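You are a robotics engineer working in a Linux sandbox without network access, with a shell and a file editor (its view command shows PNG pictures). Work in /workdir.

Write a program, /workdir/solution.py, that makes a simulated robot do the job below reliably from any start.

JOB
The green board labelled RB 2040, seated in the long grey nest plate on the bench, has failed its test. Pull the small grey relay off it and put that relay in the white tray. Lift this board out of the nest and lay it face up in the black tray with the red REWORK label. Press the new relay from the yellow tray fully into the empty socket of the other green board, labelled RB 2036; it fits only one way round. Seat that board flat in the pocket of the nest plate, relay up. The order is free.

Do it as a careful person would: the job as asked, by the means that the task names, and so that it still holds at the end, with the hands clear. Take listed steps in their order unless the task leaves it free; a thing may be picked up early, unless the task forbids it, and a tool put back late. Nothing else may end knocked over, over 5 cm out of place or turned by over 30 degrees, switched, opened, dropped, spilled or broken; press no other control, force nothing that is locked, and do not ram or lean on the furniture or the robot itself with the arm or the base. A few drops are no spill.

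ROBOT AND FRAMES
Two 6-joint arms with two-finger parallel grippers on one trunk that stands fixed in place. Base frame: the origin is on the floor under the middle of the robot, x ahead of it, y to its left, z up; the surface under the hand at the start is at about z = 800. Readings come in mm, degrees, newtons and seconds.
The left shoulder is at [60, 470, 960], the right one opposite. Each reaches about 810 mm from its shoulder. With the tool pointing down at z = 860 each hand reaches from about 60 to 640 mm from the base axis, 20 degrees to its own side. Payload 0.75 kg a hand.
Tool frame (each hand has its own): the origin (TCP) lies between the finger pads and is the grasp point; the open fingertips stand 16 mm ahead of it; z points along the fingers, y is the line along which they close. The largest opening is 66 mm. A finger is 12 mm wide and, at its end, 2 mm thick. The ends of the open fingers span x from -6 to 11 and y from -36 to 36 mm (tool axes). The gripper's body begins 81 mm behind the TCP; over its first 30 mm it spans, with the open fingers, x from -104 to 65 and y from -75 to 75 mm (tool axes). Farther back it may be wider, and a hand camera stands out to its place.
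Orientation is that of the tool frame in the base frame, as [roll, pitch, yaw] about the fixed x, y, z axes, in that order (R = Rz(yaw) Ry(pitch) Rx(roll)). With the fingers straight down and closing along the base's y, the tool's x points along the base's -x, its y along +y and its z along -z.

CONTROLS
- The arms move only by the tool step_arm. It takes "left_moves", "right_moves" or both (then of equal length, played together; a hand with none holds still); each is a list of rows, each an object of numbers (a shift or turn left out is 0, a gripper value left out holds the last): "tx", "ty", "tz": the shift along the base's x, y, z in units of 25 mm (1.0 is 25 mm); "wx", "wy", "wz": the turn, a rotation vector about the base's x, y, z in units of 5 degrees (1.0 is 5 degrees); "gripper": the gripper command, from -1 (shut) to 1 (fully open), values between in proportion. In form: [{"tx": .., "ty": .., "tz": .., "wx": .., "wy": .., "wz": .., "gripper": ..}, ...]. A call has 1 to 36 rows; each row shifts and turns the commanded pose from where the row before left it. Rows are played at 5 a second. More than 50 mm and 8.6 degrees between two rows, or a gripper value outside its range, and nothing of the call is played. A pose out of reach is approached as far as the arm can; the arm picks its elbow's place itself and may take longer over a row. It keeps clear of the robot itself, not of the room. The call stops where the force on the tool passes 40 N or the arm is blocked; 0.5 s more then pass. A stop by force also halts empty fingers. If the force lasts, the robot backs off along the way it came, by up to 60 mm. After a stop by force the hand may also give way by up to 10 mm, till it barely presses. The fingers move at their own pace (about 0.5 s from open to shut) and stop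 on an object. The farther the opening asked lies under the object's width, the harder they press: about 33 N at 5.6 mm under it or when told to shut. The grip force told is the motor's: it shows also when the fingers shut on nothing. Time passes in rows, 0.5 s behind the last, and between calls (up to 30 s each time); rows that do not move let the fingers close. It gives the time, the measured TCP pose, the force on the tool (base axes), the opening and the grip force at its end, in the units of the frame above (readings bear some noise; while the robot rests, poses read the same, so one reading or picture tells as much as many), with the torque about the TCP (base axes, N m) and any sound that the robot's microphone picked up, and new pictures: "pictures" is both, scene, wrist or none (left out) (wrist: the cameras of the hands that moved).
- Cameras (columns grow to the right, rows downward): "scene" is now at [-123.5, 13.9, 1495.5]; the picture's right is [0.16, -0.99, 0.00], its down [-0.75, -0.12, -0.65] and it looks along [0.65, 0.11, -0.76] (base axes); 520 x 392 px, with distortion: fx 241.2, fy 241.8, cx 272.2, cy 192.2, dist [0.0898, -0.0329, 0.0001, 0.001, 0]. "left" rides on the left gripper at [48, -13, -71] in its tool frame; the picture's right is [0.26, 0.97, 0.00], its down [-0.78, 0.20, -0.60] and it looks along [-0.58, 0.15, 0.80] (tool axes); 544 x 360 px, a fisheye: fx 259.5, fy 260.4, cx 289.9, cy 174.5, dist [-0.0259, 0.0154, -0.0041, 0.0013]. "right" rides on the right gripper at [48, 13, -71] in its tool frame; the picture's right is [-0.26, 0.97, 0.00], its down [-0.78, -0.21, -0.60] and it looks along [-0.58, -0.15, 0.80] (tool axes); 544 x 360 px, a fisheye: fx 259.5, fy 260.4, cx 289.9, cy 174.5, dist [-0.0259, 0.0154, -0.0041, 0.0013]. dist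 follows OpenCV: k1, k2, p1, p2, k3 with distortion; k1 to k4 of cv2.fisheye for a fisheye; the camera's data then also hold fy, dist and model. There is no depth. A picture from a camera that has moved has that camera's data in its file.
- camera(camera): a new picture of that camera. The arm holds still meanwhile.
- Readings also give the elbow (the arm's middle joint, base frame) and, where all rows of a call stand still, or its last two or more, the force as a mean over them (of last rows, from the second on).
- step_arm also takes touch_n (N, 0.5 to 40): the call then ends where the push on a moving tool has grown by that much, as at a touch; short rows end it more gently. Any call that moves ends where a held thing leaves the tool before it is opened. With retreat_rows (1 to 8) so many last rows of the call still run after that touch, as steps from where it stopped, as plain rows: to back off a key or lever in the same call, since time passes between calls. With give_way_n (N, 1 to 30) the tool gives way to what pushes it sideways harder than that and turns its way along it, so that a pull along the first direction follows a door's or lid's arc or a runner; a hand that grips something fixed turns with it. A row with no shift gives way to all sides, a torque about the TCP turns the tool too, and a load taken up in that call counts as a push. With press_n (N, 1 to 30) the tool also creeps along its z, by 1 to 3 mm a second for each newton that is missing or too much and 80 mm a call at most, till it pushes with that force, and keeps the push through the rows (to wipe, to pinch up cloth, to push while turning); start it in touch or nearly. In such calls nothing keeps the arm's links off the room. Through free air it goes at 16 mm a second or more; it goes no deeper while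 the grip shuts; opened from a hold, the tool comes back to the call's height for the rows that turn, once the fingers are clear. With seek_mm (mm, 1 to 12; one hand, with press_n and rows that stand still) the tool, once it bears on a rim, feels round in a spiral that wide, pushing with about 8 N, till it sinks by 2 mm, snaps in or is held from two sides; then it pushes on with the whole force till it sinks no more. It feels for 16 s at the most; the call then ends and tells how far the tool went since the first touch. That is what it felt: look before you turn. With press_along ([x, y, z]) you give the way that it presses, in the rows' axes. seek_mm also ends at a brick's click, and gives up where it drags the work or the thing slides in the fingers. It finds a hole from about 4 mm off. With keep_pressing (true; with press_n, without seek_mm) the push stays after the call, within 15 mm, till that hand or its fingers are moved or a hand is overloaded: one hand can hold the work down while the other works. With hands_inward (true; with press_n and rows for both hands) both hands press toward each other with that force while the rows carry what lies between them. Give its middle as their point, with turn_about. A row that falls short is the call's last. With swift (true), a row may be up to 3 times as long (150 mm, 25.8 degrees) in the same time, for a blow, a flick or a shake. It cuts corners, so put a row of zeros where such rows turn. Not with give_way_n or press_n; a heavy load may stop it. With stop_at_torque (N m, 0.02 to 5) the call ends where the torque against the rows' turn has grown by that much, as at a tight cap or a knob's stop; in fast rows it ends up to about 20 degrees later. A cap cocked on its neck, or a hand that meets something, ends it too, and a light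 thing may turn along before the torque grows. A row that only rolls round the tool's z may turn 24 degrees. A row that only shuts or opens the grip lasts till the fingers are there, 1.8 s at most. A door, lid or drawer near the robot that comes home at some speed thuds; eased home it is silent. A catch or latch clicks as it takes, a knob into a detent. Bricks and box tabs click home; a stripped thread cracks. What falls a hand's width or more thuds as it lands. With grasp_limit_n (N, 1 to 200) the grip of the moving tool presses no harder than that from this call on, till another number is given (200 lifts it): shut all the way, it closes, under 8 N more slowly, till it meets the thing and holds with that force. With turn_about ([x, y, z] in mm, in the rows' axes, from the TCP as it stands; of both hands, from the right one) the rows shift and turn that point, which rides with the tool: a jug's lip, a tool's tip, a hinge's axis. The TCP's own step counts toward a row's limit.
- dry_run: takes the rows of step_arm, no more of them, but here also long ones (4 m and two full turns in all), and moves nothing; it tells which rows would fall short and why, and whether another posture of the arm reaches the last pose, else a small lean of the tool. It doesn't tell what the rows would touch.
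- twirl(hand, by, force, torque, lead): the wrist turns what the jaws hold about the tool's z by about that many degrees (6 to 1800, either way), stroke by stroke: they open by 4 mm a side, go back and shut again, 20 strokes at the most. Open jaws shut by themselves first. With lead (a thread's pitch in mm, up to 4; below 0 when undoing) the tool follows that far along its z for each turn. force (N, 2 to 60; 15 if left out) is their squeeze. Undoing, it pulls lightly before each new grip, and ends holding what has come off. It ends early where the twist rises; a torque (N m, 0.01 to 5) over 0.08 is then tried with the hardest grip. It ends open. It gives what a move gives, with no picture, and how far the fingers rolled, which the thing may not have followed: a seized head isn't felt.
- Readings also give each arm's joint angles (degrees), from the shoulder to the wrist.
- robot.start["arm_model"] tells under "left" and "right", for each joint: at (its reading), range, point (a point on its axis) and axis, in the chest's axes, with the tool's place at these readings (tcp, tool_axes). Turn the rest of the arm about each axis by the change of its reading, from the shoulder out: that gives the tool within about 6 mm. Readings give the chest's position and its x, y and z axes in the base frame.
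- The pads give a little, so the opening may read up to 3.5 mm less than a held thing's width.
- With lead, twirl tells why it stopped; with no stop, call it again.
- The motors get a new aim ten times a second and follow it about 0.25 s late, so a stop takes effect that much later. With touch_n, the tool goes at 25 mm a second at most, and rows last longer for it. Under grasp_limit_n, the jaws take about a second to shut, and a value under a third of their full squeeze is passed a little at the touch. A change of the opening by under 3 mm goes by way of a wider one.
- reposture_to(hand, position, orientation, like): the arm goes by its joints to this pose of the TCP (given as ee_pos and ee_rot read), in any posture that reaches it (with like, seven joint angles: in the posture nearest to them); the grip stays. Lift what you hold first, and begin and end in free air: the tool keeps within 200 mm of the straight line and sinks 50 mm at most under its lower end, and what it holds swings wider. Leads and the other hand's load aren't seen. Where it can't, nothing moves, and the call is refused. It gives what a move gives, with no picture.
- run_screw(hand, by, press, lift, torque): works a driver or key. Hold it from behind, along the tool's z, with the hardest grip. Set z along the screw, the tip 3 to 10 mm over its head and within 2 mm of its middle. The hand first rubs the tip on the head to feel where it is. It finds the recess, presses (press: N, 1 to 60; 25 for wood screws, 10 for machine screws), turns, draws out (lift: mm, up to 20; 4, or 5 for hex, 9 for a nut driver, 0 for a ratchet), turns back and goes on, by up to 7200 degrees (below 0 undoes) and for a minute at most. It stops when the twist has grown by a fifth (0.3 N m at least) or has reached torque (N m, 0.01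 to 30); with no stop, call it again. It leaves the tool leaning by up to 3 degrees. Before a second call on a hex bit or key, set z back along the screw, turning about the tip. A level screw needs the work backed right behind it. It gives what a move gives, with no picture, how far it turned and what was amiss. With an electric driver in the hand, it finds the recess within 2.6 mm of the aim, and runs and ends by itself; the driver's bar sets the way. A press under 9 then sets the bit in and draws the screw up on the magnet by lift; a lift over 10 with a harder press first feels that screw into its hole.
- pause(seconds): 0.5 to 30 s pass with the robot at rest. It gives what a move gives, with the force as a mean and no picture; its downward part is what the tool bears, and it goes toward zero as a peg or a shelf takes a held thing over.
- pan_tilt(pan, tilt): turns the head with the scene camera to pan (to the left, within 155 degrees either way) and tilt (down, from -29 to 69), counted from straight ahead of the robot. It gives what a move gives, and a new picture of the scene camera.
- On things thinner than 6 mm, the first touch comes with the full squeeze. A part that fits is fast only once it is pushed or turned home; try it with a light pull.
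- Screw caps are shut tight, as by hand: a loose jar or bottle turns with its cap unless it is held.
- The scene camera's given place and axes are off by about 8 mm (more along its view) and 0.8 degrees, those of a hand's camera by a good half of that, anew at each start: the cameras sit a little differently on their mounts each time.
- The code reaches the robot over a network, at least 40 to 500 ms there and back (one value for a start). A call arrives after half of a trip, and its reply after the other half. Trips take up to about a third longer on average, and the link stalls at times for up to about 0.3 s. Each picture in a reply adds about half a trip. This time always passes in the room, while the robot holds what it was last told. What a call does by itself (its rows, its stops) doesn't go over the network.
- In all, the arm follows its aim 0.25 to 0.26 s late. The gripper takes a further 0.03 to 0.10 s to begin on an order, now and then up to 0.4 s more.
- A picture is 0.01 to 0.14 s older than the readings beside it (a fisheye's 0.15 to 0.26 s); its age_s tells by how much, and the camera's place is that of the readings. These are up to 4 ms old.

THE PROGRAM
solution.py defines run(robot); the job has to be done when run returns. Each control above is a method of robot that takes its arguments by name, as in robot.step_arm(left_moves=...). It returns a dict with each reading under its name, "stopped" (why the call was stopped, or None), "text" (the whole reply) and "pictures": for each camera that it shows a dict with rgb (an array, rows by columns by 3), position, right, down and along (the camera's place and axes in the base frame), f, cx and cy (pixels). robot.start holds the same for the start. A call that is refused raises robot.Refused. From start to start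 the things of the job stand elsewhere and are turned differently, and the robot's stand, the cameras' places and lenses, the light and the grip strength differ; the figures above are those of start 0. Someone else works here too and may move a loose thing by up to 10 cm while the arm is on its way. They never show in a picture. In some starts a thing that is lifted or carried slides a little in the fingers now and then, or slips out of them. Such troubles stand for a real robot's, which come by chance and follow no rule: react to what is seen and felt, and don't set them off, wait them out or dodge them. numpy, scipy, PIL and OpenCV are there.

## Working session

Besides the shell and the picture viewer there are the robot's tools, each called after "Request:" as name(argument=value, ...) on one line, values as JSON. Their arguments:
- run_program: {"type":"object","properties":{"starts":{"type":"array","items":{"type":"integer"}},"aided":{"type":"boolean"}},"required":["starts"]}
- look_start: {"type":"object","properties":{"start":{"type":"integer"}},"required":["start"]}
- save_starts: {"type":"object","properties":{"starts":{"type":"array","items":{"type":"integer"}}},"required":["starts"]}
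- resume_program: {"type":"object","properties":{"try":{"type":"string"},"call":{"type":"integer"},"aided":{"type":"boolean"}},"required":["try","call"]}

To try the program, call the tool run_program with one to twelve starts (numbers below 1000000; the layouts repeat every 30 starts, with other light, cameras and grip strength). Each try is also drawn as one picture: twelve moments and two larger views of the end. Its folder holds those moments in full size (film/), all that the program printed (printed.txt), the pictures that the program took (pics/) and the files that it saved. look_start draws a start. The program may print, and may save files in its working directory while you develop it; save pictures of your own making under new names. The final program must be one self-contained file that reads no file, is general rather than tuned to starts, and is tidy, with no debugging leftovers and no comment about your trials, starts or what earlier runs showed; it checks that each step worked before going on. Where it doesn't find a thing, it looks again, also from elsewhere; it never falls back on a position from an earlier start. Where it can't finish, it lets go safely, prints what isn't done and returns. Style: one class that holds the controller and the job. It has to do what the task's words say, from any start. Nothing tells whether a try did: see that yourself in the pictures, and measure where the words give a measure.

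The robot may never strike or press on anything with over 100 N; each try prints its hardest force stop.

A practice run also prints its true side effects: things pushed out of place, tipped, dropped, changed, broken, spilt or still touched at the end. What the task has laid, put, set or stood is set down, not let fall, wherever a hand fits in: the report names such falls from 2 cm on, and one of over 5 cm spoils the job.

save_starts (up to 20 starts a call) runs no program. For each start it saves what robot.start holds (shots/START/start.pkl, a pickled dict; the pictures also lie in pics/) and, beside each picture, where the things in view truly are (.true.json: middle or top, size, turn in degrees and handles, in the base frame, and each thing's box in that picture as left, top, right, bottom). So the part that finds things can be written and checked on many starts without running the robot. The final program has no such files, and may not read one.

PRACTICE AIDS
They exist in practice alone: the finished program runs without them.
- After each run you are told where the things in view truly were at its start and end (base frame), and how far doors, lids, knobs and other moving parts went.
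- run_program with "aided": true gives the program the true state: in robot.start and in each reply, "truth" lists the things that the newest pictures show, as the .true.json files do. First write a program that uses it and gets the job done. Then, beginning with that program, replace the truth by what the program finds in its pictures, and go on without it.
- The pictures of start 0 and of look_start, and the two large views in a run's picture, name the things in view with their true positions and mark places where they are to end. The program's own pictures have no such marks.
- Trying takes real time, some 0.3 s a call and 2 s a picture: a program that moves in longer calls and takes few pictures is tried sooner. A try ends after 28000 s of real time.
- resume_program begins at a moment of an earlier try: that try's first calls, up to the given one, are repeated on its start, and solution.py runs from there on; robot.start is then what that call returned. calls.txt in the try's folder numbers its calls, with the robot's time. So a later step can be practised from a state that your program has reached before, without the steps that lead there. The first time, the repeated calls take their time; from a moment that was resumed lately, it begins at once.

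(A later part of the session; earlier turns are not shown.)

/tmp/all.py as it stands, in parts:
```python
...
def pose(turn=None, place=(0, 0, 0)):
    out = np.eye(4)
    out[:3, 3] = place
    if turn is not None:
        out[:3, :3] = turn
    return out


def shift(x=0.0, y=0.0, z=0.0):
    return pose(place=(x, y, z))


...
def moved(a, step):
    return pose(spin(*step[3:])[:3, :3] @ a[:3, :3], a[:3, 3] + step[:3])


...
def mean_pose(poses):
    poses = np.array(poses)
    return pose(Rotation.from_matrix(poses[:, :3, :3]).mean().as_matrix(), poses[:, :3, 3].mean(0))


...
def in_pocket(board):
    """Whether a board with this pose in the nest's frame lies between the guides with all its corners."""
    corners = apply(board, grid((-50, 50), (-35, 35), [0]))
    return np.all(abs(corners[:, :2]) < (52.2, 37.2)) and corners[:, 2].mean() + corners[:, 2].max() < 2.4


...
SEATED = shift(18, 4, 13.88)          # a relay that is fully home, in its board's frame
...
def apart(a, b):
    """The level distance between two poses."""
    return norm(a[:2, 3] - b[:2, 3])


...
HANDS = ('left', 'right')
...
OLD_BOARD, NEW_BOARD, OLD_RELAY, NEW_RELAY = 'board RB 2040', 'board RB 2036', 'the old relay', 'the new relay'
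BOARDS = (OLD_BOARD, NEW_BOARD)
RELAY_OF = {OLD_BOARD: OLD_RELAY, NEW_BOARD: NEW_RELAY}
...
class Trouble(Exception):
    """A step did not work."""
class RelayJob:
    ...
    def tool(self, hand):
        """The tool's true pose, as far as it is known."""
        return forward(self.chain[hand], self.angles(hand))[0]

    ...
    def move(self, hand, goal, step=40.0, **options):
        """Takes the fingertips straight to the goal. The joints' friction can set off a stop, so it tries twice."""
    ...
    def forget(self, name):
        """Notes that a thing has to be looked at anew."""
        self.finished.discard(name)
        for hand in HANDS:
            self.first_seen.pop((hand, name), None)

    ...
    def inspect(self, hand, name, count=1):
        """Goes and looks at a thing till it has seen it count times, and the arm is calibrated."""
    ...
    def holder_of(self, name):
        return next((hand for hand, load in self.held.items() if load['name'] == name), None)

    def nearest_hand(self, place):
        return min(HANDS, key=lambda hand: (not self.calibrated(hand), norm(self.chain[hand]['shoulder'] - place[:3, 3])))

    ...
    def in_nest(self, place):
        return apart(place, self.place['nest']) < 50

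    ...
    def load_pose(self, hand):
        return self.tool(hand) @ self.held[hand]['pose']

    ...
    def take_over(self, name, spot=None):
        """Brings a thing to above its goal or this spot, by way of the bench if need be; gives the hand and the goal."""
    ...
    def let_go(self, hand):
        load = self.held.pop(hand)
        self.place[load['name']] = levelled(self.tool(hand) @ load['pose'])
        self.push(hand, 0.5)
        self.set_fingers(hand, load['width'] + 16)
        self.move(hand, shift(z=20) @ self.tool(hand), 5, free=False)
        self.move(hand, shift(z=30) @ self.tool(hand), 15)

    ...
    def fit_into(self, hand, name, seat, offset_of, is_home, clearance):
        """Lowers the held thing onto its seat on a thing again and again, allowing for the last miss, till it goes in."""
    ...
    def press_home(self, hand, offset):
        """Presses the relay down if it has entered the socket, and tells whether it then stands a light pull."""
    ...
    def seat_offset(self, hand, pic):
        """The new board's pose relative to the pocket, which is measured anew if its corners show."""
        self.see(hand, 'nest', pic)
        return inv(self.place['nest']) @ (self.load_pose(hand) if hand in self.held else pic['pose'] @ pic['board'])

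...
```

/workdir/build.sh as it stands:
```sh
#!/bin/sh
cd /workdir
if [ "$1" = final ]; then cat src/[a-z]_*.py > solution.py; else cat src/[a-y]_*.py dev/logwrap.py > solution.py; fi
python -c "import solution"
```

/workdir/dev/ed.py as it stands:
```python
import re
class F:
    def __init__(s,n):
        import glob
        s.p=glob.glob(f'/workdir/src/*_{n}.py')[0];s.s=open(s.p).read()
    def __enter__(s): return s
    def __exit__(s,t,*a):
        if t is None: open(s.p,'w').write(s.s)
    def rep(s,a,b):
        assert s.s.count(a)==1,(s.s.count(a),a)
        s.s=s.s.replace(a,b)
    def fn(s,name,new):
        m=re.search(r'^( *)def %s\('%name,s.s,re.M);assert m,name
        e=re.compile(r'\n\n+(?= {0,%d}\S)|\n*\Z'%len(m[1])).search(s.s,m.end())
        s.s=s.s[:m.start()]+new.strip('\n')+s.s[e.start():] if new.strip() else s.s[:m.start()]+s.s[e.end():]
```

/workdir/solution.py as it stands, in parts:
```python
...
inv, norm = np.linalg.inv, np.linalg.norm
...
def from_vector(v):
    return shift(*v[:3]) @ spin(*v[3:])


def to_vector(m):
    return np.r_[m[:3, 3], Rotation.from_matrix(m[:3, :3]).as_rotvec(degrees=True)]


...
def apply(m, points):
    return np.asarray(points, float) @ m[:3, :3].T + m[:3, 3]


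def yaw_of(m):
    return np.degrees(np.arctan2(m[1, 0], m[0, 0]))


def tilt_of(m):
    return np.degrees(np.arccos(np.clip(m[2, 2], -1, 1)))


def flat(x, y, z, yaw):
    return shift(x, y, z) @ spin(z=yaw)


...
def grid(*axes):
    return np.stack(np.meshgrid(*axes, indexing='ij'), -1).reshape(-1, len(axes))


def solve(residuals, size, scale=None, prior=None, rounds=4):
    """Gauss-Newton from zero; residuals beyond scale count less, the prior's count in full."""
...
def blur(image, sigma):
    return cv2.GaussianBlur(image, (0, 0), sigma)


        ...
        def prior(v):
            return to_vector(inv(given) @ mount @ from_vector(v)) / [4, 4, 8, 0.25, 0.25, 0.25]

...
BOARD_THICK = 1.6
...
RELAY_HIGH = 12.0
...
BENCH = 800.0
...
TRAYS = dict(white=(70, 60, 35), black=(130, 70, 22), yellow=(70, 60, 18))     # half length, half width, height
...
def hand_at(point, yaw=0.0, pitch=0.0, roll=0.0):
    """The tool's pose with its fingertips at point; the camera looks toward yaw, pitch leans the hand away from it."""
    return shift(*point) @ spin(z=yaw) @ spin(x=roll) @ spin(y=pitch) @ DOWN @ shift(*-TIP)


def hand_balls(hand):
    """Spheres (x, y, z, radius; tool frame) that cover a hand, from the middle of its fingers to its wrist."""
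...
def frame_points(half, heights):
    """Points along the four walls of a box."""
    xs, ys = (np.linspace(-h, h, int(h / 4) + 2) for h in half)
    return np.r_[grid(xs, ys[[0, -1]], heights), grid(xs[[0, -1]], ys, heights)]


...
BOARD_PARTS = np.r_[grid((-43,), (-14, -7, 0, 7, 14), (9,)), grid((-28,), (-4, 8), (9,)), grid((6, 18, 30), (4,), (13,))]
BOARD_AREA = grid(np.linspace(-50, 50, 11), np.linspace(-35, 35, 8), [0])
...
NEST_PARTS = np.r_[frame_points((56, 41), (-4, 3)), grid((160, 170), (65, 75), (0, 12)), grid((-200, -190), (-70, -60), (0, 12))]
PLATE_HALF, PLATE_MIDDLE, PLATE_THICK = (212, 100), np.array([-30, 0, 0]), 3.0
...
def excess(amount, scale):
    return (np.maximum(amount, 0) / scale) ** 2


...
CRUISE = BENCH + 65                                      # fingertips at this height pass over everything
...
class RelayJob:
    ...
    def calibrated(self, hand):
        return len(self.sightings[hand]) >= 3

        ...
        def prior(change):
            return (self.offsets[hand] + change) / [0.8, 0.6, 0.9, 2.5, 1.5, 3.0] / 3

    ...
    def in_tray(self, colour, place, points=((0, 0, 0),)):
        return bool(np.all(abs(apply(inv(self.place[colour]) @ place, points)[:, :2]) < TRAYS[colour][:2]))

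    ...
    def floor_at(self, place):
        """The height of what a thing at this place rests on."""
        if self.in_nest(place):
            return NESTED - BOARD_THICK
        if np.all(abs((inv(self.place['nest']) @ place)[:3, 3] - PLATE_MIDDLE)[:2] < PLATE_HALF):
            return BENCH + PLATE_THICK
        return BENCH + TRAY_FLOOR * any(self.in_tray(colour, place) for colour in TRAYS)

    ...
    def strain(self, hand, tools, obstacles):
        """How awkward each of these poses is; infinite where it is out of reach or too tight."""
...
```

```bash
cd /workdir && diff -r src old/src_023 && echo same; for d in runs/0{19,20,21,22,23}_start*; do echo "$(basename $d): $(grep -E 'heard' $d/dbg.txt | awk '{printf "%s:%s ", $1,$4}') | $(grep -E ' (remove_old_relay|rework_old_board|fit_new_relay|seat_new_board) ' $d/dbg.txt | awk '{printf "%s ", $1}')"; done
```

```text
same
019_start10: 52:pop 165:snap  | 69 73 82 125 182 217 
019_start13: 57:pop 116:snap  | 74 83 130 165 
019_start4: 77:pop 127:snap  | 93 102 143 199 
020_start1: 66:pop 116:snap  | 82 91 133 164 
020_start14: 54:pop 103:snap  | 71 79 119 150 
020_start15: 56:pop 124:snap  | 72 97 140 176 
020_start16: 60:pop 130:snap  | 77 102 144 180 
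020_start17: 39:pop 110:snap  | 55 84 126 188 
020_start18: 141:pop 194:snap  | 68 157 165 210 248 
020_start19: 54:pop 125:snap  | 71 98 141 175 
021_start30: 57:pop 152:snap  | 66 91 100 124 168 199 
021_start32: 58:pop 130:snap  | 68 72 80 102 146 179 
021_start33: 53:pop 191:snap  | 62 142 163 207 238 
021_start35: 82:pop  | 92 96 104 124 171 223 
021_start36: 57:pop 159:snap  | 66 100 109 135 175 204 
021_start37: 58:pop 149:snap  | 67 94 102 122 166 197 
022_start38: 74:pop 163:snap  | 90 135 179 234 
022_start39: 86:pop 138:snap  | 32 102 111 154 171 209 
022_start41: 42:pop 130:snap  | 59 77 105 146 164 210 
022_start42: 76:pop 128:snap  | 24 92 101 145 162 199 
022_start44: 78:pop 135:snap  | 24 98 107 151 168 206 
022_start47: 36:pop 106:snap  | 52 70 79 122 140 180 
023_start68: 40:pop 110:snap  | 57 84 126 160 
023_start69: 55:pop 105:snap  | 71 79 121 152 
023_start71: 46:pop 114:snap 116:pop 118:snap 121:pop 155:snap  | 63 88 130 172 208 
023_start77: 38:pop 108:snap  | 54 82 125 184 
```

```bash
cd /workdir && cat > /tmp/e1.py <<'EOF'
import sys; sys.path.insert(0,'dev')
from ed import F
with F('look') as f:
    f.fn('locate', '''
    def examine(self, hand, board):
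        """Looks at a board from three sides and notes whether its relay is home; gives the pictures."""
        pics, relay = self.inspect(hand, board, 3), RELAY_OF[board]
        heights = [height for height, match in map(relay_height, pics) if match > 0.8]
        if heights and -2 < np.median(heights) < HIGHEST_SEAT[board]:
            self.plugged.add(board)
            self.place.pop(relay, None)
        elif board in self.plugged:
            self.plugged.remove(board)
            self.place[relay] = self.place[board] @ SEATED
            self.forget(relay)
        return pics

    def locate(self, name):
        """Makes sure that a thing has been seen since it last may have moved."""
        if not self.holder_of(name) and not any((hand, name) in self.first_seen for hand in HANDS):
            look_at = self.examine if name in BOARDS else self.inspect
            look_at(self.nearest_hand(self.place[name]), name)
''')
with F('ctrl') as f:
    f.rep('''RELAY_OF = {OLD_BOARD: OLD_RELAY, NEW_BOARD: NEW_RELAY}
''','''RELAY_OF = {OLD_BOARD: OLD_RELAY, NEW_BOARD: NEW_RELAY}
HIGHEST_SEAT = {OLD_BOARD: 2.0, NEW_BOARD: 0.85}         # a relay seen higher than this in its socket counts as loose
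''')
with F('job') as f:
    f.fn('fit_new_relay','''
    def fit_new_relay(self):
        self.locate(NEW_BOARD)
        if NEW_BOARD in self.plugged:
            return
        hand, seat = self.take_over(NEW_RELAY)
        self.fit_into(hand, NEW_BOARD, SEATED, self.relay_offset, lambda offset: self.press_home(hand, offset), 0.6)
        lifted = max(10, (self.load_pose(hand) - seat)[2, 3])
        self.move(hand, shift(z=-lifted) @ self.tool(hand), 3, free=False)
        self.let_go(hand)
        self.forget(NEW_BOARD)
        self.locate(NEW_BOARD)
        if NEW_BOARD not in self.plugged:
            raise Trouble('the new relay is not fully home')
''')
    f.fn('seat_new_board','''
    def lies_in_pocket(self, hand):
        pics = self.examine(hand, NEW_BOARD)
        offset = mean_pose([self.seat_offset(hand, pic) for pic in pics])
        return in_pocket(offset) and any('nest' in pic for pic in pics)

    def seat_new_board(self):
        if apart(self.place[OLD_BOARD], self.place['nest']) < 100:
            raise Trouble('the old board is still in the nest')
        if self.in_nest(self.place[NEW_BOARD]) and self.lies_in_pocket(self.nearest_hand(self.place['nest'])):
            return
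        hand, _ = self.take_over(NEW_BOARD)
        self.fit_into(hand, 'nest', pose(), self.seat_offset, in_pocket, 1.5)
        self.let_go(hand)
        if not self.lies_in_pocket(hand):
            raise Trouble('the new board does not lie flat in the nest')
''')
    f.rep("except (Trouble, self.robot.Refused) as trouble:","except (Trouble, self.robot.Refused, ValueError, LookupError) as trouble:")
EOF
python /tmp/e1.py && ./build.sh && awk 'length>120 {print FILENAME":"FNR": "$0}' src/*.py
```

```text
src/c_nest.py:6: GUIDE = np.array([(57.35, 24.5), (57.35, 42.3), (39.7, 42.3), (39.7, 36.6), (51.6, 36.6), (51.6, 24.5)])    # a corner guide
src/c_nest.py:41:     trials = np.array([flat(*trial) for trial in grid(across, across, np.linspace(-rise, rise, 2 * int(rise / 1.5) + 1), (-1, 0, 1))])
src/c_nest.py:54:             misses, 6, reach / 3, lambda v: to_vector(inv(guess) @ seen @ from_vector(v)) / [radius, radius, rise / 4, 0.1, 0.1, 1]))
src/c_relay.py:8:     ((-11.35, 1.15), (-10.85, 1.6), (-10.05, 1.75), (-9.3, 1.5), (-9.2, 0.85), (-9.6, 0.2), (-11.35, -1.4), (-9, -1.45)),
src/c_relay.py:52:         seen = seen @ from_vector(solve(misses, 6, 0.7, lambda v: to_vector(inv(start) @ seen @ from_vector(v)) / spread, 6))
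src/c_scene.py:52:             sides.append(np.roll(cv2.blur(rise, tuple(np.roll((2 * half[1 - axis] - 3, 3), axis).tolist())), -way * half[axis], axis))
src/e_grips.py:4:     """Poses of the tool that grip an upright block across or along, with the fingers' lowest corner at middle's height."""
src/e_grips.py:21: BOARD_PARTS = np.r_[grid((-43,), (-14, -7, 0, 7, 14), (9,)), grid((-28,), (-4, 8), (9,)), grid((6, 18, 30), (4,), (13,))]
src/e_grips.py:24: NEST_PARTS = np.r_[frame_points((56, 41), (-4, 3)), grid((160, 170), (65, 75), (0, 12)), grid((-200, -190), (-70, -60), (0, 12))]
src/n_look.py:10:             joints = self.chain[hand]['shoulder'], self.now[hand + '_elbow'], apply(tool, (0, 0, -self.chain[hand]['hand']))
src/n_look.py:114:         views = np.array([flat(*point, yaw) @ hand_at((-back, 0, max(high, CRUISE - point[2])), 0, lean) for yaw, lean, back, high
src/n_look.py:121:         cost = self.strain(hand, views, self.obstacles()) + excess(aside, 18) + excess(slant - 35, 12) + excess(distance - 150, 30)
src/n_look.py:201:         """Looks for the relay's print nearby and then farther off. One that fell may lean, or lie on a side or an end."""
src/o_plan.py:7:         return min(HANDS, key=lambda hand: (not self.calibrated(hand), norm(self.chain[hand]['shoulder'] - place[:3, 3])))
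src/o_plan.py:25:         return flat(*place[:2, 3], self.floor_at(place) + (BOARD_THICK if name in BOARDS else RELAY_HIGH), yaw_of(place))
src/o_plan.py:29:         shapes = {colour: np.concatenate([frame_points(np.add(size[:2], doubt), np.arange(size[2], 0, -12)) for doubt in (-6, 4)])
src/o_plan.py:32:         points = [apply(self.place[name], shape) for name, shape in shapes.items() if name in self.place and name not in without]
src/o_plan.py:39:         free = np.minimum(obstacles.query(places, distance_upper_bound=70)[0], places[..., 2] - BENCH + 30 * (balls[:, 2] > -40))
src/p_job.py:4:         """Comes down to the goal. The same move misses alike each time, so a large miss is allowed for in another go."""
src/p_job.py:58:         """Brings a thing to above its goal or this spot, by way of the bench if need be; gives the hand and the goal."""
src/p_job.py:81:         """Sets the held thing down and tells whether it got there. The arm is soft, so aiming a little low is gentle."""
src/p_job.py:105:         """Lowers the held thing onto its seat on a thing again and again, allowing for the last miss, till it goes in."""
src/p_job.py:183:             return self.in_tray(colour, place, BOARD_AREA) and tilt_of(place) < 4 if name in BOARDS else self.in_tray(colour, place)
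src/p_job.py:224:         """Looks at the pocket, last from the posture in which the board will go in, since the arm's errors depend on it."""
```

```bash
cd /workdir && cat > /tmp/e2.py <<'EOF'
import sys; sys.path.insert(0,'dev')
from ed import F
with F('nest') as f:
    f.rep('''GUIDE_TOP = 1.2
GUIDE = np.array([(57.35, 24.5), (57.35, 42.3), (39.7, 42.3), (39.7, 36.6), (51.6, 36.6), (51.6, 24.5)])    # a corner guide
''','''GUIDE_TOP = 1.2                       # height and outline of the guide at a corner
GUIDE = np.array([(57.35, 24.5), (57.35, 42.3), (39.7, 42.3), (39.7, 36.6), (51.6, 36.6), (51.6, 24.5)])
''')
    f.rep('''    across = np.arange(-radius, radius + 0.1, 0.75)
    trials = np.array([flat(*trial) for trial in grid(across, across, np.linspace(-rise, rise, 2 * int(rise / 1.5) + 1), (-1, 0, 1))])
''','''    across, up = np.arange(-radius, radius + 0.1, 0.75), np.linspace(-rise, rise, 2 * int(rise / 1.5) + 1)
    trials = np.array([flat(*trial) for trial in grid(across, across, up, (-1, 0, 1))])
''')
    f.rep('''        seen = seen @ from_vector(solve(
            misses, 6, reach / 3, lambda v: to_vector(inv(guess) @ seen @ from_vector(v)) / [radius, radius, rise / 4, 0.1, 0.1, 1]))
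''','''        def prior(v):
            return to_vector(inv(guess) @ seen @ from_vector(v)) / [radius, radius, rise / 4, 0.1, 0.1, 1]

        seen = seen @ from_vector(solve(misses, 6, reach / 3, prior))
''')
with F('relay') as f:
    f.rep('''(-9.2, 0.85), (-9.6, 0.2), (-11.35, -1.4), (-9, -1.45)),
''','''(-9.2, 0.85), (-9.6, 0.2), (-11.35, -1.4),
     (-9, -1.45)),
''')
    f.rep('''        seen = seen @ from_vector(solve(misses, 6, 0.7, lambda v: to_vector(inv(start) @ seen @ from_vector(v)) / spread, 6))
''','''        def prior(v):
            return to_vector(inv(start) @ seen @ from_vector(v)) / spread

        seen = seen @ from_vector(solve(misses, 6, 0.7, prior, 6))
''')
with F('scene') as f:
    f.rep('''            sides.append(np.roll(cv2.blur(rise, tuple(np.roll((2 * half[1 - axis] - 3, 3), axis).tolist())), -way * half[axis], axis))
''','''            stretch = tuple(np.roll((2 * half[1 - axis] - 3, 3), axis).tolist())
            sides.append(np.roll(cv2.blur(rise, stretch), -way * half[axis], axis))
''')
with F('grips') as f:
    f.rep('''"""Poses of the tool that grip an upright block across or along, with the fingers' lowest corner at middle's height."""''',
          '''"""Poses of the tool that grip an upright block across or along; the fingers reach down to middle's height."""''')
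    f.rep('''grid((-28,), (-4, 8), (9,)), grid((6, 18, 30), (4,), (13,))]''','''grid((-28,), (-4, 8), (9,)),
                    grid((6, 18, 30), (4,), (13,))]''')
    f.rep('''grid((160, 170), (65, 75), (0, 12)), grid((-200, -190), (-70, -60), (0, 12))]''','''grid((160, 170), (65, 75), (0, 12)),
                   grid((-200, -190), (-70, -60), (0, 12))]''')
with F('look') as f:
    f.rep('''            tool, balls = self.tool(hand), hand_balls(hand)
            joints = self.chain[hand]['shoulder'], self.now[hand + '_elbow'], apply(tool, (0, 0, -self.chain[hand]['hand']))
''','''            chain, tool, balls = self.chain[hand], self.tool(hand), hand_balls(hand)
            joints = chain['shoulder'], self.now[hand + '_elbow'], apply(tool, (0, 0, -chain['hand']))
''')
    f.rep('''        views = np.array([flat(*point, yaw) @ hand_at((-back, 0, max(high, CRUISE - point[2])), 0, lean) for yaw, lean, back, high
                          in grid(np.arange(0, 360, 20), (-42, -28, -14, 0, 15), (0, 30, 60, 90), (50, 90))])
''','''        choices = grid(np.arange(0, 360, 20), (-42, -28, -14, 0, 15), (0, 30, 60, 90), (50, 90))
        views = np.array([flat(*point, yaw) @ hand_at((-back, 0, max(high, CRUISE - point[2])), 0, lean)
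                          for yaw, lean, back, high in choices])
''')
    f.rep('''        cost = self.strain(hand, views, self.obstacles()) + excess(aside, 18) + excess(slant - 35, 12) + excess(distance - 150, 30)
''','''        cost = self.strain(hand, views, self.obstacles())
        cost += excess(aside, 18) + excess(slant - 35, 12) + excess(distance - 150, 30)
''')
    f.rep('''"""Looks for the relay's print nearby and then farther off. One that fell may lean, or lie on a side or an end."""''',
          '''"""Looks for the relay's print nearby, then farther off. One that fell may lean or lie on a side or end."""''')
with F('plan') as f:
    f.fn('nearest_hand','''
    def nearest_hand(self, place):
        ready = [hand for hand in HANDS if self.calibrated(hand)] or HANDS
        return min(ready, key=lambda hand: norm(self.chain[hand]['shoulder'] - place[:3, 3]))
''')
    f.rep('''        return flat(*place[:2, 3], self.floor_at(place) + (BOARD_THICK if name in BOARDS else RELAY_HIGH), yaw_of(place))
''','''        height = BOARD_THICK if name in BOARDS else RELAY_HIGH
        return flat(*place[:2, 3], self.floor_at(place) + height, yaw_of(place))
''')
    f.fn('obstacles','''
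    def obstacles(self, *without):
        """Points on the things that stand on the bench."""
        shapes = {**TRAY_PARTS, 'nest': NEST_PARTS, OLD_BOARD: BOARD_PARTS, NEW_BOARD: BOARD_PARTS}
        points = [apply(self.place[name], shapes[name]) for name in shapes if name in self.place.keys() - without]
        return cKDTree(np.concatenate([np.zeros((1, 3))] + points))
''')
    f.rep('''        free = np.minimum(obstacles.query(places, distance_upper_bound=70)[0], places[..., 2] - BENCH + 30 * (balls[:, 2] > -40))
''','''        free = obstacles.query(places, distance_upper_bound=70)[0]
        free = np.minimum(free, places[..., 2] - BENCH + 30 * (balls[:, 2] > -40))
''')
with F('grips') as f:
    f.rep('''PLATE_HALF, PLATE_MIDDLE''','''TRAY_PARTS = {colour: np.concatenate([frame_points((x + doubt, y + doubt), np.arange(z, 0, -12)) for doubt in (-6, 4)])
              for colour, (x, y, z) in TRAYS.items()}
PLATE_HALF, PLATE_MIDDLE''')
with F('job') as f:
    f.rep('''"""Comes down to the goal. The same move misses alike each time, so a large miss is allowed for in another go."""''',
          '''"""Comes down to the goal. A move misses alike each time, so a large miss is allowed for in another go."""''')
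    f.rep('''"""Brings a thing to above its goal or this spot, by way of the bench if need be; gives the hand and the goal."""''',
          '''"""Brings a thing to above its goal or this spot, by way of the bench if need be; gives hand and goal."""''')
    f.rep('''"""Sets the held thing down and tells whether it got there. The arm is soft, so aiming a little low is gentle."""''',
          '''"""Sets the held thing down and tells whether it got there. The arm is soft, so aiming low is gentle."""''')
    f.rep('''"""Lowers the held thing onto its seat on a thing again and again, allowing for the last miss, till it goes in."""''',
          '''"""Lowers the held thing onto a seat again and again, allowing for the last miss, till it goes in."""''')
    f.rep('''            place = self.place[name]
            return self.in_tray(colour, place, BOARD_AREA) and tilt_of(place) < 4 if name in BOARDS else self.in_tray(colour, place)
''','''            if name in BOARDS:
                return self.in_tray(colour, self.place[name], BOARD_AREA) and tilt_of(self.place[name]) < 4
            return self.in_tray(colour, self.place[name])
''')
    f.rep('''"""Looks at the pocket, last from the posture in which the board will go in, since the arm's errors depend on it."""''',
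          '''"""Looks at the pocket, last in the posture that will seat the board, as the arm's errors depend on it."""''')
EOF
python /tmp/e2.py && ./build.sh && awk 'length>120 {print FILENAME":"FNR": "$0}' src/*.py; python -m pyflakes solution.py 2>&1 | head
```

```text
python3.13: No module named pyflakes
```

Request:
run_program(starts=[60,61,62,63,64,65,66,67], aided=true)

```text
start 60: the program ran to its end; ended at 408 s after 156 calls; force stops 0; side effects: none; picture: runs/024_start60/film.png
truly, at the start (base frame, mm): relay board middle [500.0, 112.0, 816.0], turned 90.0 degrees; plug-in relay middle [496.0, 130.0, 820.0], turned 90.0 degrees; weighing tray middle [301.0, 156.0, 817.0], turned -101.0 degrees; rework tray top [297.0, -110.0, 804.0], turned -88.0 degrees; empty-socket board middle [289.0, 305.0, 806.0], turned 90.0 degrees; grey nest pocket top [500.0, 112.0, 809.0], turned 90.0 degrees; rework tray middle [297.0, -110.0, 811.0], turned -88.0 degrees; plug-in relay middle [445.0, 367.0, 810.0], turned 90.0 degrees; relay tray middle [430.0, 392.0, 809.0], turned 90.0 degrees; nest plate middle [500.0, 82.0, 812.0], turned 90.0 degrees; start button middle [555.0, 547.0, 860.0], slid to -0.0 (shut 0.0, open 4.0); reset button middle [555.0, 605.0, 860.0], slid to -0.0 (shut 0.0, open 4.0); emergency stop button middle [620.0, 555.0, 878.0], slid to 0.0 (shut 0.0, open 8.0); mode dial middle [580.0, 680.0, 864.0], turned to 0.0 degrees (shut 0.0, open 120.0)
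truly, at the end (base frame, mm): relay board middle [283.0, -63.0, 810.0], turned 96.0 degrees; plug-in relay middle [311.0, 152.0, 810.0], turned 80.0 degrees; weighing tray middle [301.0, 156.0, 817.0], turned -101.0 degrees; rework tray top [297.0, -110.0, 804.0], turned -88.0 degrees; empty-socket board middle [501.0, 113.0, 816.0], turned 90.0 degrees; grey nest pocket top [500.0, 112.0, 809.0], turned 90.0 degrees; relay tray middle [430.0, 392.0, 809.0], turned 90.0 degrees; lid valve lever middle [552.0, -445.0, 896.0], turned to -25.0 degrees (shut -25.0, open 25.0); start button middle [555.0, 547.0, 860.0], slid to -0.0 (shut 0.0, open 4.0); emergency stop button middle [620.0, 555.0, 878.0], slid to 0.0 (shut 0.0, open 8.0); rework tray middle [297.0, -110.0, 811.0], turned -88.0 degrees; mode dial middle [580.0, 680.0, 864.0], turned to 0.0 degrees (shut 0.0, open 120.0); tool drawer middle [408.0, -410.0, 617.0], slid to 0.0 (shut 0.0, open 380.0); plug-in relay middle [497.0, 131.0, 820.0], turned 89.0 degrees
truly, parts that move: start button slides from 0 (shut) to 4 (open) mm: -0 at the start, -0 to -0 on the way, -0 at the end; reset button slides from 0 (shut) to 4 (open) mm: -0 at the start, -0 to -0 on the way, -0 at the end; emergency stop button slides from 0 (shut) to 8 (open) mm: 0 at the start, 0 to 0 on the way, 0 at the end; mode dial turns from 0 (shut) to 120 (open) degrees: 0 at the start, 0 to 0 on the way, 0 at the end; tool drawer slides from 0 (shut) to 380 (open) mm: 0 at the start, 0 to 0 on the way, 0 at the end; lid valve lever turns from -25 (shut) to 25 (open) degrees: -25 at the start, -25 to -25 on the way, -25 at the end; acrylic lid turns from 0 (shut) to 80 (open) degrees: -0 at the start, -0 to -0 on the way, -0 at the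 end; outer clamp bar turns from 0 (shut) to 88 (open) degrees: 0 at the start, 0 to 0 on the way, 0 at the end
Done: putting the old relay in the white tray
Done: laying board RB 2040 in the black tray
Done: pressing the new relay into board RB 2036
Done: seating board RB 2036 in the nest

start 61: the program ran to its end; ended at 426 s after 162 calls; force stops 0; side effects: none; picture: runs/024_start61/film.png
truly, at the start (base frame, mm): relay board middle [548.0, 60.0, 816.0], turned 90.0 degrees; plug-in relay middle [544.0, 78.0, 820.0], turned 90.0 degrees; weighing tray middle [362.0, 81.0, 817.0], turned 95.0 degrees; rework tray top [352.0, -192.0, 804.0], turned 84.0 degrees; empty-socket board middle [341.0, 270.0, 806.0], turned 53.0 degrees; grey nest pocket top [548.0, 60.0, 809.0], turned 90.0 degrees; lid valve lever middle [552.0, -445.0, 896.0], turned to -25.0 degrees (shut -25.0, open 25.0); plug-in relay middle [493.0, 315.0, 810.0], turned 90.0 degrees; relay tray middle [478.0, 340.0, 809.0], turned 90.0 degrees; nest plate middle [548.0, 30.0, 812.0], turned 90.0 degrees; start button middle [555.0, 547.0, 860.0], slid to -0.0 (shut 0.0, open 4.0)
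truly, at the end (base frame, mm): relay board middle [354.0, -175.0, 810.0], turned 87.0 degrees; plug-in relay middle [311.0, 22.0, 810.0], turned 96.0 degrees; weighing tray middle [316.0, 38.0, 817.0], turned 96.0 degrees; rework tray top [352.0, -192.0, 804.0], turned 84.0 degrees; empty-socket board middle [547.0, 59.0, 816.0], turned 90.0 degrees; grey nest pocket top [548.0, 60.0, 809.0], turned 90.0 degrees; lid valve lever middle [552.0, -445.0, 896.0], turned to -25.0 degrees (shut -25.0, open 25.0); relay tray middle [478.0, 340.0, 809.0], turned 90.0 degrees; rework tray middle [352.0, -192.0, 811.0], turned 84.0 degrees; start button middle [555.0, 547.0, 860.0], slid to -0.0 (shut 0.0, open 4.0); reset button middle [555.0, 605.0, 860.0], slid to -0.0 (shut 0.0, open 4.0); emergency stop button middle [620.0, 555.0, 878.0], slid to 0.0 (shut 0.0, open 8.0); mode dial middle [580.0, 680.0, 864.0], turned to 0.0 degrees (shut 0.0, open 120.0); tool drawer middle [408.0, -410.0, 617.0], slid to 0.0 (shut 0.0, open 380.0)
truly, parts that move: lid valve lever turns from -25 (shut) to 25 (open) degrees: -25 at the start, -25 to -25 on the way, -25 at the end; start button slides from 0 (shut) to 4 (open) mm: -0 at the start, -0 to -0 on the way, -0 at the end; reset button slides from 0 (shut) to 4 (open) mm: -0 at the start, -0 to -0 on the way, -0 at the end; emergency stop button slides from 0 (shut) to 8 (open) mm: 0 at the start, 0 to 0 on the way, 0 at the end; mode dial turns from 0 (shut) to 120 (open) degrees: 0 at the start, 0 to 0 on the way, 0 at the end; tool drawer slides from 0 (shut) to 380 (open) mm: 0 at the start, 0 to 0 on the way, 0 at the end; acrylic lid turns from 0 (shut) to 80 (open) degrees: -0 at the start, -0 to -0 on the way, -0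 at the end; outer clamp bar turns from 0 (shut) to 88 (open) degrees: 0 at the start, 0 to 0 on the way, 0 at the end
Done: putting the old relay in the white tray
Done: laying board RB 2040 in the black tray
Done: pressing the new relay into board RB 2036
Done: seating board RB 2036 in the nest

start 62: the program ran to its end; ended at 463 s after 172 calls; force stops 0; side effects: none; picture: runs/024_start62/film.png
truly, at the start (base frame, mm): relay board middle [550.0, 181.0, 816.0], turned 90.0 degrees; plug-in relay middle [546.0, 199.0, 820.0], turned 90.0 degrees; weighing tray middle [370.0, 181.0, 817.0], turned 90.0 degrees; rework tray top [380.0, -39.0, 804.0], turned 90.0 degrees; empty-socket board middle [315.0, 413.0, 806.0], turned -101.0 degrees; grey nest pocket top [550.0, 181.0, 809.0], turned 90.0 degrees; lid valve lever middle [602.0, -445.0, 896.0], turned to -25.0 degrees (shut -25.0, open 25.0); plug-in relay middle [495.0, 436.0, 810.0], turned 90.0 degrees; relay tray middle [480.0, 461.0, 809.0], turned 90.0 degrees; tool drawer middle [458.0, -410.0, 617.0], slid to 0.0 (shut 0.0, open 380.0); nest plate middle [550.0, 151.0, 812.0], turned 90.0 degrees; start button middle [605.0, 547.0, 860.0], slid to -0.0 (shut 0.0, open 4.0)
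truly, at the end (base frame, mm): relay board middle [377.0, 8.0, 810.0], turned 89.0 degrees; plug-in relay middle [373.0, 157.0, 810.0], turned 90.0 degrees; weighing tray middle [370.0, 181.0, 817.0], turned 90.0 degrees; rework tray top [380.0, -39.0, 804.0], turned 90.0 degrees; empty-socket board middle [550.0, 180.0, 816.0], turned 90.0 degrees; grey nest pocket top [550.0, 181.0, 809.0], turned 90.0 degrees; relay tray middle [480.0, 461.0, 809.0], turned 90.0 degrees; lid valve lever middle [602.0, -445.0, 896.0], turned to -25.0 degrees (shut -25.0, open 25.0); start button middle [605.0, 547.0, 860.0], slid to -0.0 (shut 0.0, open 4.0); reset button middle [605.0, 605.0, 860.0], slid to -0.0 (shut 0.0, open 4.0); plug-in relay middle [546.0, 198.0, 820.0], turned 90.0 degrees
truly, parts that move: lid valve lever turns from -25 (shut) to 25 (open) degrees: -25 at the start, -25 to -25 on the way, -25 at the end; tool drawer slides from 0 (shut) to 380 (open) mm: 0 at the start, 0 to 0 on the way, 0 at the end; start button slides from 0 (shut) to 4 (open) mm: -0 at the start, -0 to -0 on the way, -0 at the end; emergency stop button slides from 0 (shut) to 8 (open) mm: 0 at the start, 0 to 0 on the way, 0 at the end; reset button slides from 0 (shut) to 4 (open) mm: -0 at the start, -0 to -0 on the way, -0 at the end; acrylic lid turns from 0 (shut) to 80 (open) degrees: -0 at the start, -0 to -0 on the way, -0 at the end; outer clamp bar turns from 0 (shut) to 88 (open) degrees: 0 at the start, 0 to 0 on the way, 0 at the end; outer toggle clamp turns from 0 (shut) to 58 (open) degrees: -0 at the start, -0 to -0 on the way, -0 at the end
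Done: putting the old relay in the white tray
Done: laying board RB 2040 in the black tray
Done: pressing the new relay into board RB 2036
Done: seating board RB 2036 in the nest

start 63: the program ran to its end; ended at 429 s after 157 calls; force stops 0; side effects: none; picture: runs/024_start63/film.png
truly, at the start (base frame, mm): relay board middle [500.0, 18.0, 816.0], turned 90.0 degrees; plug-in relay middle [496.0, 36.0, 820.0], turned 90.0 degrees; weighing tray middle [320.0, 18.0, 817.0], turned 90.0 degrees; rework tray top [330.0, -202.0, 804.0], turned 90.0 degrees; empty-socket board middle [305.0, 180.0, 806.0], turned -113.0 degrees; grey nest pocket top [500.0, 18.0, 809.0], turned 90.0 degrees; plug-in relay middle [445.0, 273.0, 810.0], turned 90.0 degrees; relay tray middle [430.0, 298.0, 809.0], turned 90.0 degrees; start button middle [555.0, 447.0, 860.0], slid to -0.0 (shut 0.0, open 4.0); rework tray middle [330.0, -202.0, 811.0], turned 90.0 degrees; emergency stop button middle [620.0, 455.0, 878.0], slid to 0.0 (shut 0.0, open 8.0); reset button middle [555.0, 505.0, 860.0], slid to -0.0 (shut 0.0, open 4.0); nest plate middle [500.0, -12.0, 812.0], turned 90.0 degrees; mode dial middle [580.0, 580.0, 864.0], turned to 0.0 degrees (shut 0.0, open 120.0); tester power switch middle [580.0, 648.0, 864.0], turned to 60.0 degrees (shut 0.0, open 60.0); outer toggle clamp middle [835.0, 195.0, 952.0], turned to -0.0 degrees (shut 0.0, open 58.0)
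truly, at the end (base frame, mm): relay board middle [333.0, -176.0, 810.0], turned 90.0 degrees; plug-in relay middle [323.0, 27.0, 810.0], turned 90.0 degrees; weighing tray middle [320.0, 18.0, 817.0], turned 90.0 degrees; rework tray top [330.0, -202.0, 804.0], turned 90.0 degrees; empty-socket board middle [500.0, 18.0, 816.0], turned 90.0 degrees; grey nest pocket top [499.0, 18.0, 809.0], turned 90.0 degrees; relay tray middle [430.0, 298.0, 809.0], turned 90.0 degrees; rework tray middle [330.0, -202.0, 811.0], turned 90.0 degrees; lid valve lever middle [552.0, -545.0, 896.0], turned to -25.0 degrees (shut -25.0, open 25.0); start button middle [555.0, 447.0, 860.0], slid to -0.0 (shut 0.0, open 4.0); reset button middle [555.0, 505.0, 860.0], slid to -0.0 (shut 0.0, open 4.0); mode dial middle [580.0, 580.0, 864.0], turned to 0.0 degrees (shut 0.0, open 120.0); emergency stop button middle [620.0, 455.0, 878.0], slid to 0.0 (shut 0.0, open 8.0); tester power switch middle [580.0, 648.0, 864.0], turned to 60.0 degrees (shut 0.0, open 60.0); tool drawer middle [408.0, -510.0, 617.0], slid to 0.0 (shut 0.0, open 380.0)
truly, parts that move: start button slides from 0 (shut) to 4 (open) mm: -0 at the start, -0 to -0 on the way, -0 at the end; emergency stop button slides from 0 (shut) to 8 (open) mm: 0 at the start, 0 to 0 on the way, 0 at the end; reset button slides from 0 (shut) to 4 (open) mm: -0 at the start, -0 to -0 on the way, -0 at the end; mode dial turns from 0 (shut) to 120 (open) degrees: 0 at the start, 0 to 0 on the way, 0 at the end; tester power switch turns from 0 (shut) to 60 (open) degrees: 60 at the start, 60 to 60 on the way, 60 at the end; outer toggle clamp turns from 0 (shut) to 58 (open) degrees: -0 at the start, -0 to -0 on the way, -0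 at the end; tool drawer slides from 0 (shut) to 380 (open) mm: 0 at the start, 0 to 0 on the way, 0 at the end; lid valve lever turns from -25 (shut) to 25 (open) degrees: -25 at the start, -25 to -25 on the way, -25 at the end
Done: putting the old relay in the white tray
Done: laying board RB 2040 in the black tray
Done: pressing the new relay into board RB 2036
Done: seating board RB 2036 in the nest

start 64: the program ran to its end; ended at 446 s after 158 calls; force stops 0; side effects: none; picture: runs/024_start64/film.png
truly, at the start (base frame, mm): relay board middle [500.0, 193.0, 816.0], turned 90.0 degrees; plug-in relay middle [496.0, 211.0, 820.0], turned 90.0 degrees; weighing tray middle [294.0, 241.0, 817.0], turned -126.0 degrees; rework tray top [330.0, -27.0, 804.0], turned 90.0 degrees; empty-socket board middle [290.0, 445.0, 806.0], turned 7.0 degrees; grey nest pocket top [500.0, 193.0, 809.0], turned 90.0 degrees; rework tray middle [330.0, -27.0, 811.0], turned 90.0 degrees; plug-in relay middle [445.0, 448.0, 810.0], turned 90.0 degrees; relay tray middle [430.0, 473.0, 809.0], turned 90.0 degrees; start button middle [555.0, 497.0, 860.0], slid to -0.0 (shut 0.0, open 4.0); reset button middle [555.0, 555.0, 860.0], slid to -0.0 (shut 0.0, open 4.0); emergency stop button middle [620.0, 505.0, 878.0], slid to 0.0 (shut 0.0, open 8.0); nest plate middle [500.0, 163.0, 812.0], turned 90.0 degrees; mode dial middle [580.0, 630.0, 864.0], turned to 0.0 degrees (shut 0.0, open 120.0)
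truly, at the end (base frame, mm): relay board middle [323.0, 0.0, 810.0], turned -88.0 degrees; plug-in relay middle [309.0, 244.0, 810.0], turned -95.0 degrees; weighing tray middle [294.0, 241.0, 817.0], turned -126.0 degrees; rework tray top [330.0, -27.0, 804.0], turned 90.0 degrees; empty-socket board middle [502.0, 192.0, 816.0], turned 90.0 degrees; grey nest pocket top [501.0, 193.0, 809.0], turned 90.0 degrees; relay tray middle [430.0, 473.0, 809.0], turned 90.0 degrees; lid valve lever middle [552.0, -495.0, 896.0], turned to -25.0 degrees (shut -25.0, open 25.0); start button middle [555.0, 497.0, 860.0], slid to -0.0 (shut 0.0, open 4.0); reset button middle [555.0, 555.0, 860.0], slid to -0.0 (shut 0.0, open 4.0); plug-in relay middle [498.0, 210.0, 820.0], turned 90.0 degrees; emergency stop button middle [620.0, 505.0, 878.0], slid to 0.0 (shut 0.0, open 8.0); mode dial middle [580.0, 630.0, 864.0], turned to 0.0 degrees (shut 0.0, open 120.0); tool drawer middle [408.0, -460.0, 617.0], slid to 0.0 (shut 0.0, open 380.0); nest plate middle [501.0, 163.0, 812.0], turned 90.0 degrees; tester power switch middle [580.0, 698.0, 864.0], turned to 60.0 degrees (shut 0.0, open 60.0)
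truly, parts that move: start button slides from 0 (shut) to 4 (open) mm: -0 at the start, -0 to -0 on the way, -0 at the end; reset button slides from 0 (shut) to 4 (open) mm: -0 at the start, -0 to -0 on the way, -0 at the end; emergency stop button slides from 0 (shut) to 8 (open) mm: 0 at the start, 0 to 0 on the way, 0 at the end; mode dial turns from 0 (shut) to 120 (open) degrees: 0 at the start, 0 to 0 on the way, 0 at the end; lid valve lever turns from -25 (shut) to 25 (open) degrees: -25 at the start, -25 to -25 on the way, -25 at the end; tool drawer slides from 0 (shut) to 380 (open) mm: 0 at the start, 0 to 0 on the way, 0 at the end; tester power switch turns from 0 (shut) to 60 (open) degrees: 60 at the start, 60 to 60 on the way, 60 at the end; outer clamp bar turns from 0 (shut) to 88 (open) degrees: 0 at the start, 0 to 0 on the way, 0 at the end
Done: putting the old relay in the white tray
Done: laying board RB 2040 in the black tray
Done: pressing the new relay into board RB 2036
Done: seating board RB 2036 in the nest

start 65: the program ran to its end; ended at 447 s after 168 calls; force stops 0; side effects: none; picture: runs/024_start65/film.png
truly, at the start (base frame, mm): relay board middle [551.0, 10.0, 816.0], turned 90.0 degrees; plug-in relay middle [547.0, 28.0, 820.0], turned 90.0 degrees; weighing tray middle [371.0, 10.0, 817.0], turned 90.0 degrees; rework tray top [381.0, -210.0, 804.0], turned 90.0 degrees; empty-socket board middle [286.0, 159.0, 806.0], turned 114.0 degrees; grey nest pocket top [551.0, 10.0, 809.0], turned 90.0 degrees; rework tray middle [381.0, -210.0, 811.0], turned 90.0 degrees; nest plate middle [551.0, -20.0, 812.0], turned 90.0 degrees; plug-in relay middle [496.0, 265.0, 810.0], turned 90.0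 degrees; relay tray middle [481.0, 290.0, 809.0], turned 90.0 degrees
truly, at the end (base frame, mm): relay board middle [383.0, -184.0, 810.0], turned 91.0 degrees; plug-in relay middle [340.0, 23.0, 810.0], turned 90.0 degrees; weighing tray middle [344.0, 24.0, 817.0], turned 90.0 degrees; rework tray top [381.0, -210.0, 804.0], turned 90.0 degrees; empty-socket board middle [551.0, 11.0, 816.0], turned 90.0 degrees; grey nest pocket top [551.0, 10.0, 809.0], turned 90.0 degrees; lid valve lever middle [552.0, -495.0, 896.0], turned to -25.0 degrees (shut -25.0, open 25.0); start button middle [555.0, 497.0, 860.0], slid to -0.0 (shut 0.0, open 4.0); rework tray middle [381.0, -210.0, 811.0], turned 90.0 degrees; relay tray middle [481.0, 290.0, 809.0], turned 90.0 degrees; reset button middle [555.0, 555.0, 860.0], slid to -0.0 (shut 0.0, open 4.0); emergency stop button middle [620.0, 505.0, 878.0], slid to 0.0 (shut 0.0, open 8.0); mode dial middle [580.0, 630.0, 864.0], turned to 0.0 degrees (shut 0.0, open 120.0); tool drawer middle [408.0, -460.0, 617.0], slid to 0.0 (shut 0.0, open 380.0); tester power switch middle [580.0, 698.0, 864.0], turned to 60.0 degrees (shut 0.0, open 60.0)
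truly, parts that move: start button slides from 0 (shut) to 4 (open) mm: -0 at the start, -0 to -0 on the way, -0 at the end; reset button slides from 0 (shut) to 4 (open) mm: -0 at the start, -0 to -0 on the way, -0 at the end; emergency stop button slides from 0 (shut) to 8 (open) mm: 0 at the start, 0 to 0 on the way, 0 at the end; mode dial turns from 0 (shut) to 120 (open) degrees: 0 at the start, 0 to 0 on the way, 0 at the end; tester power switch turns from 0 (shut) to 60 (open) degrees: 60 at the start, 60 to 60 on the way, 60 at the end; tool drawer slides from 0 (shut) to 380 (open) mm: 0 at the start, 0 to 0 on the way, 0 at the end; lid valve lever turns from -25 (shut) to 25 (open) degrees: -25 at the start, -25 to -25 on the way, -25 at the end; acrylic lid turns from 0 (shut) to 80 (open) degrees: -0 at the start, -0 to -0 on the way, -0 at the end
Done: putting the old relay in the white tray
Done: laying board RB 2040 in the black tray
Done: pressing the new relay into board RB 2036
Done: seating board RB 2036 in the nest

start 66: the program ran to its end; ended at 434 s after 164 calls; force stops 0; side effects: none; picture: runs/024_start66/film.png
truly, at the start (base frame, mm): relay board middle [500.0, 177.0, 816.0], turned 90.0 degrees; plug-in relay middle [496.0, 195.0, 820.0], turned 90.0 degrees; weighing tray middle [288.0, 184.0, 817.0], turned -4.0 degrees; rework tray top [330.0, -43.0, 804.0], turned 90.0 degrees; empty-socket board middle [293.0, 373.0, 806.0], turned 16.0 degrees; grey nest pocket top [500.0, 177.0, 809.0], turned 90.0 degrees; lid valve lever middle [552.0, -445.0, 896.0], turned to -25.0 degrees (shut -25.0, open 25.0); plug-in relay middle [445.0, 432.0, 810.0], turned 90.0 degrees; relay tray middle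 [430.0, 457.0, 809.0], turned 90.0 degrees; start button middle [555.0, 547.0, 860.0], slid to -0.0 (shut 0.0, open 4.0); tool drawer middle [408.0, -410.0, 617.0], slid to 0.0 (shut 0.0, open 380.0); reset button middle [555.0, 605.0, 860.0], slid to -0.0 (shut 0.0, open 4.0); emergency stop button middle [620.0, 555.0, 878.0], slid to 0.0 (shut 0.0, open 8.0)
truly, at the end (base frame, mm): relay board middle [324.0, -22.0, 810.0], turned -89.0 degrees; plug-in relay middle [295.0, 167.0, 810.0], turned -107.0 degrees; weighing tray middle [288.0, 184.0, 817.0], turned -4.0 degrees; rework tray top [330.0, -43.0, 804.0], turned 90.0 degrees; empty-socket board middle [501.0, 176.0, 816.0], turned 90.0 degrees; grey nest pocket top [500.0, 177.0, 809.0], turned 90.0 degrees; relay tray middle [430.0, 457.0, 809.0], turned 90.0 degrees; lid valve lever middle [552.0, -445.0, 896.0], turned to -25.0 degrees (shut -25.0, open 25.0); emergency stop button middle [620.0, 555.0, 878.0], slid to 0.0 (shut 0.0, open 8.0); plug-in relay middle [497.0, 194.0, 820.0], turned 90.0 degrees; tool drawer middle [408.0, -410.0, 617.0], slid to 0.0 (shut 0.0, open 380.0); nest plate middle [500.0, 147.0, 812.0], turned 90.0 degrees
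truly, parts that move: lid valve lever turns from -25 (shut) to 25 (open) degrees: -25 at the start, -25 to -25 on the way, -25 at the end; start button slides from 0 (shut) to 4 (open) mm: -0 at the start, -0 to -0 on the way, -0 at the end; tool drawer slides from 0 (shut) to 380 (open) mm: 0 at the start, 0 to 0 on the way, 0 at the end; reset button slides from 0 (shut) to 4 (open) mm: -0 at the start, -0 to -0 on the way, -0 at the end; emergency stop button slides from 0 (shut) to 8 (open) mm: 0 at the start, 0 to 0 on the way, 0 at the end; mode dial turns from 0 (shut) to 120 (open) degrees: 0 at the start, 0 to 0 on the way, 0 at the end; acrylic lid turns from 0 (shut) to 80 (open) degrees: -0 at the start, -0 to -0 on the way, -0 at the end; outer clamp bar turns from 0 (shut) to 88 (open) degrees: 0 at the start, 0 to 0 on the way, 0 at the end
Done: putting the old relay in the white tray
Done: laying board RB 2040 in the black tray
Done: pressing the new relay into board RB 2036
Done: seating board RB 2036 in the nest

start 67: the program ran to its end; ended at 484 s after 179 calls; force stops 0; side effects: none; picture: runs/024_start67/film.png
truly, at the start (base frame, mm): relay board middle [500.0, 184.0, 816.0], turned 90.0 degrees; plug-in relay middle [496.0, 202.0, 820.0], turned 90.0 degrees; weighing tray middle [322.0, 228.0, 817.0], turned 88.0 degrees; rework tray top [308.0, -109.0, 804.0], turned -92.0 degrees; empty-socket board middle [286.0, 398.0, 806.0], turned -78.0 degrees; grey nest pocket top [500.0, 184.0, 809.0], turned 90.0 degrees; lid valve lever middle [552.0, -495.0, 896.0], turned to -25.0 degrees (shut -25.0, open 25.0); plug-in relay middle [445.0, 439.0, 810.0], turned 90.0 degrees; relay tray middle [430.0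, 464.0, 809.0], turned 90.0 degrees; start button middle [555.0, 497.0, 860.0], slid to -0.0 (shut 0.0, open 4.0); reset button middle [555.0, 555.0, 860.0], slid to -0.0 (shut 0.0, open 4.0); tool drawer middle [408.0, -460.0, 617.0], slid to 0.0 (shut 0.0, open 380.0); nest plate middle [500.0, 154.0, 812.0], turned 90.0 degrees; emergency stop button middle [620.0, 505.0, 878.0], slid to 0.0 (shut 0.0, open 8.0); rework tray middle [308.0, -109.0, 811.0], turned -92.0 degrees
truly, at the end (base frame, mm): relay board middle [314.0, -64.0, 810.0], turned 91.0 degrees; plug-in relay middle [323.0, 219.0, 810.0], turned 91.0 degrees; weighing tray middle [322.0, 228.0, 817.0], turned 88.0 degrees; rework tray top [308.0, -109.0, 804.0], turned -92.0 degrees; empty-socket board middle [500.0, 184.0, 816.0], turned 90.0 degrees; grey nest pocket top [499.0, 184.0, 809.0], turned 90.0 degrees; relay tray middle [430.0, 464.0, 809.0], turned 90.0 degrees; lid valve lever middle [552.0, -495.0, 896.0], turned to -25.0 degrees (shut -25.0, open 25.0); start button middle [555.0, 497.0, 860.0], slid to -0.0 (shut 0.0, open 4.0); reset button middle [555.0, 555.0, 860.0], slid to -0.0 (shut 0.0, open 4.0); emergency stop button middle [620.0, 505.0, 878.0], slid to 0.0 (shut 0.0, open 8.0); mode dial middle [580.0, 630.0, 864.0], turned to 0.0 degrees (shut 0.0, open 120.0); plug-in relay middle [496.0, 202.0, 820.0], turned 90.0 degrees; rework tray middle [308.0, -109.0, 811.0], turned -92.0 degrees; tool drawer middle [408.0, -460.0, 617.0], slid to 0.0 (shut 0.0, open 380.0); tester power switch middle [580.0, 698.0, 864.0], turned to 60.0 degrees (shut 0.0, open 60.0)
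truly, parts that move: lid valve lever turns from -25 (shut) to 25 (open) degrees: -25 at the start, -25 to -25 on the way, -25 at the end; start button slides from 0 (shut) to 4 (open) mm: -0 at the start, -0 to -0 on the way, -0 at the end; reset button slides from 0 (shut) to 4 (open) mm: -0 at the start, -0 to -0 on the way, -0 at the end; tool drawer slides from 0 (shut) to 380 (open) mm: 0 at the start, 0 to 0 on the way, 0 at the end; emergency stop button slides from 0 (shut) to 8 (open) mm: 0 at the start, 0 to 0 on the way, 0 at the end; mode dial turns from 0 (shut) to 120 (open) degrees: 0 at the start, 0 to 0 on the way, 0 at the end; outer clamp bar turns from 0 (shut) to 88 (open) degrees: 0 at the start, 0 to 0 on the way, 0 at the end; acrylic lid turns from 0 (shut) to 80 (open) degrees: -0 at the start, -0 to -0 on the way, -0 at the end
Trouble: the left hand cannot reach [322. 217. 870.]
Done: putting the old relay in the white tray
Done: laying board RB 2040 in the black tray
Done: pressing the new relay into board RB 2036
Done: seating board RB 2036 in the nest
```

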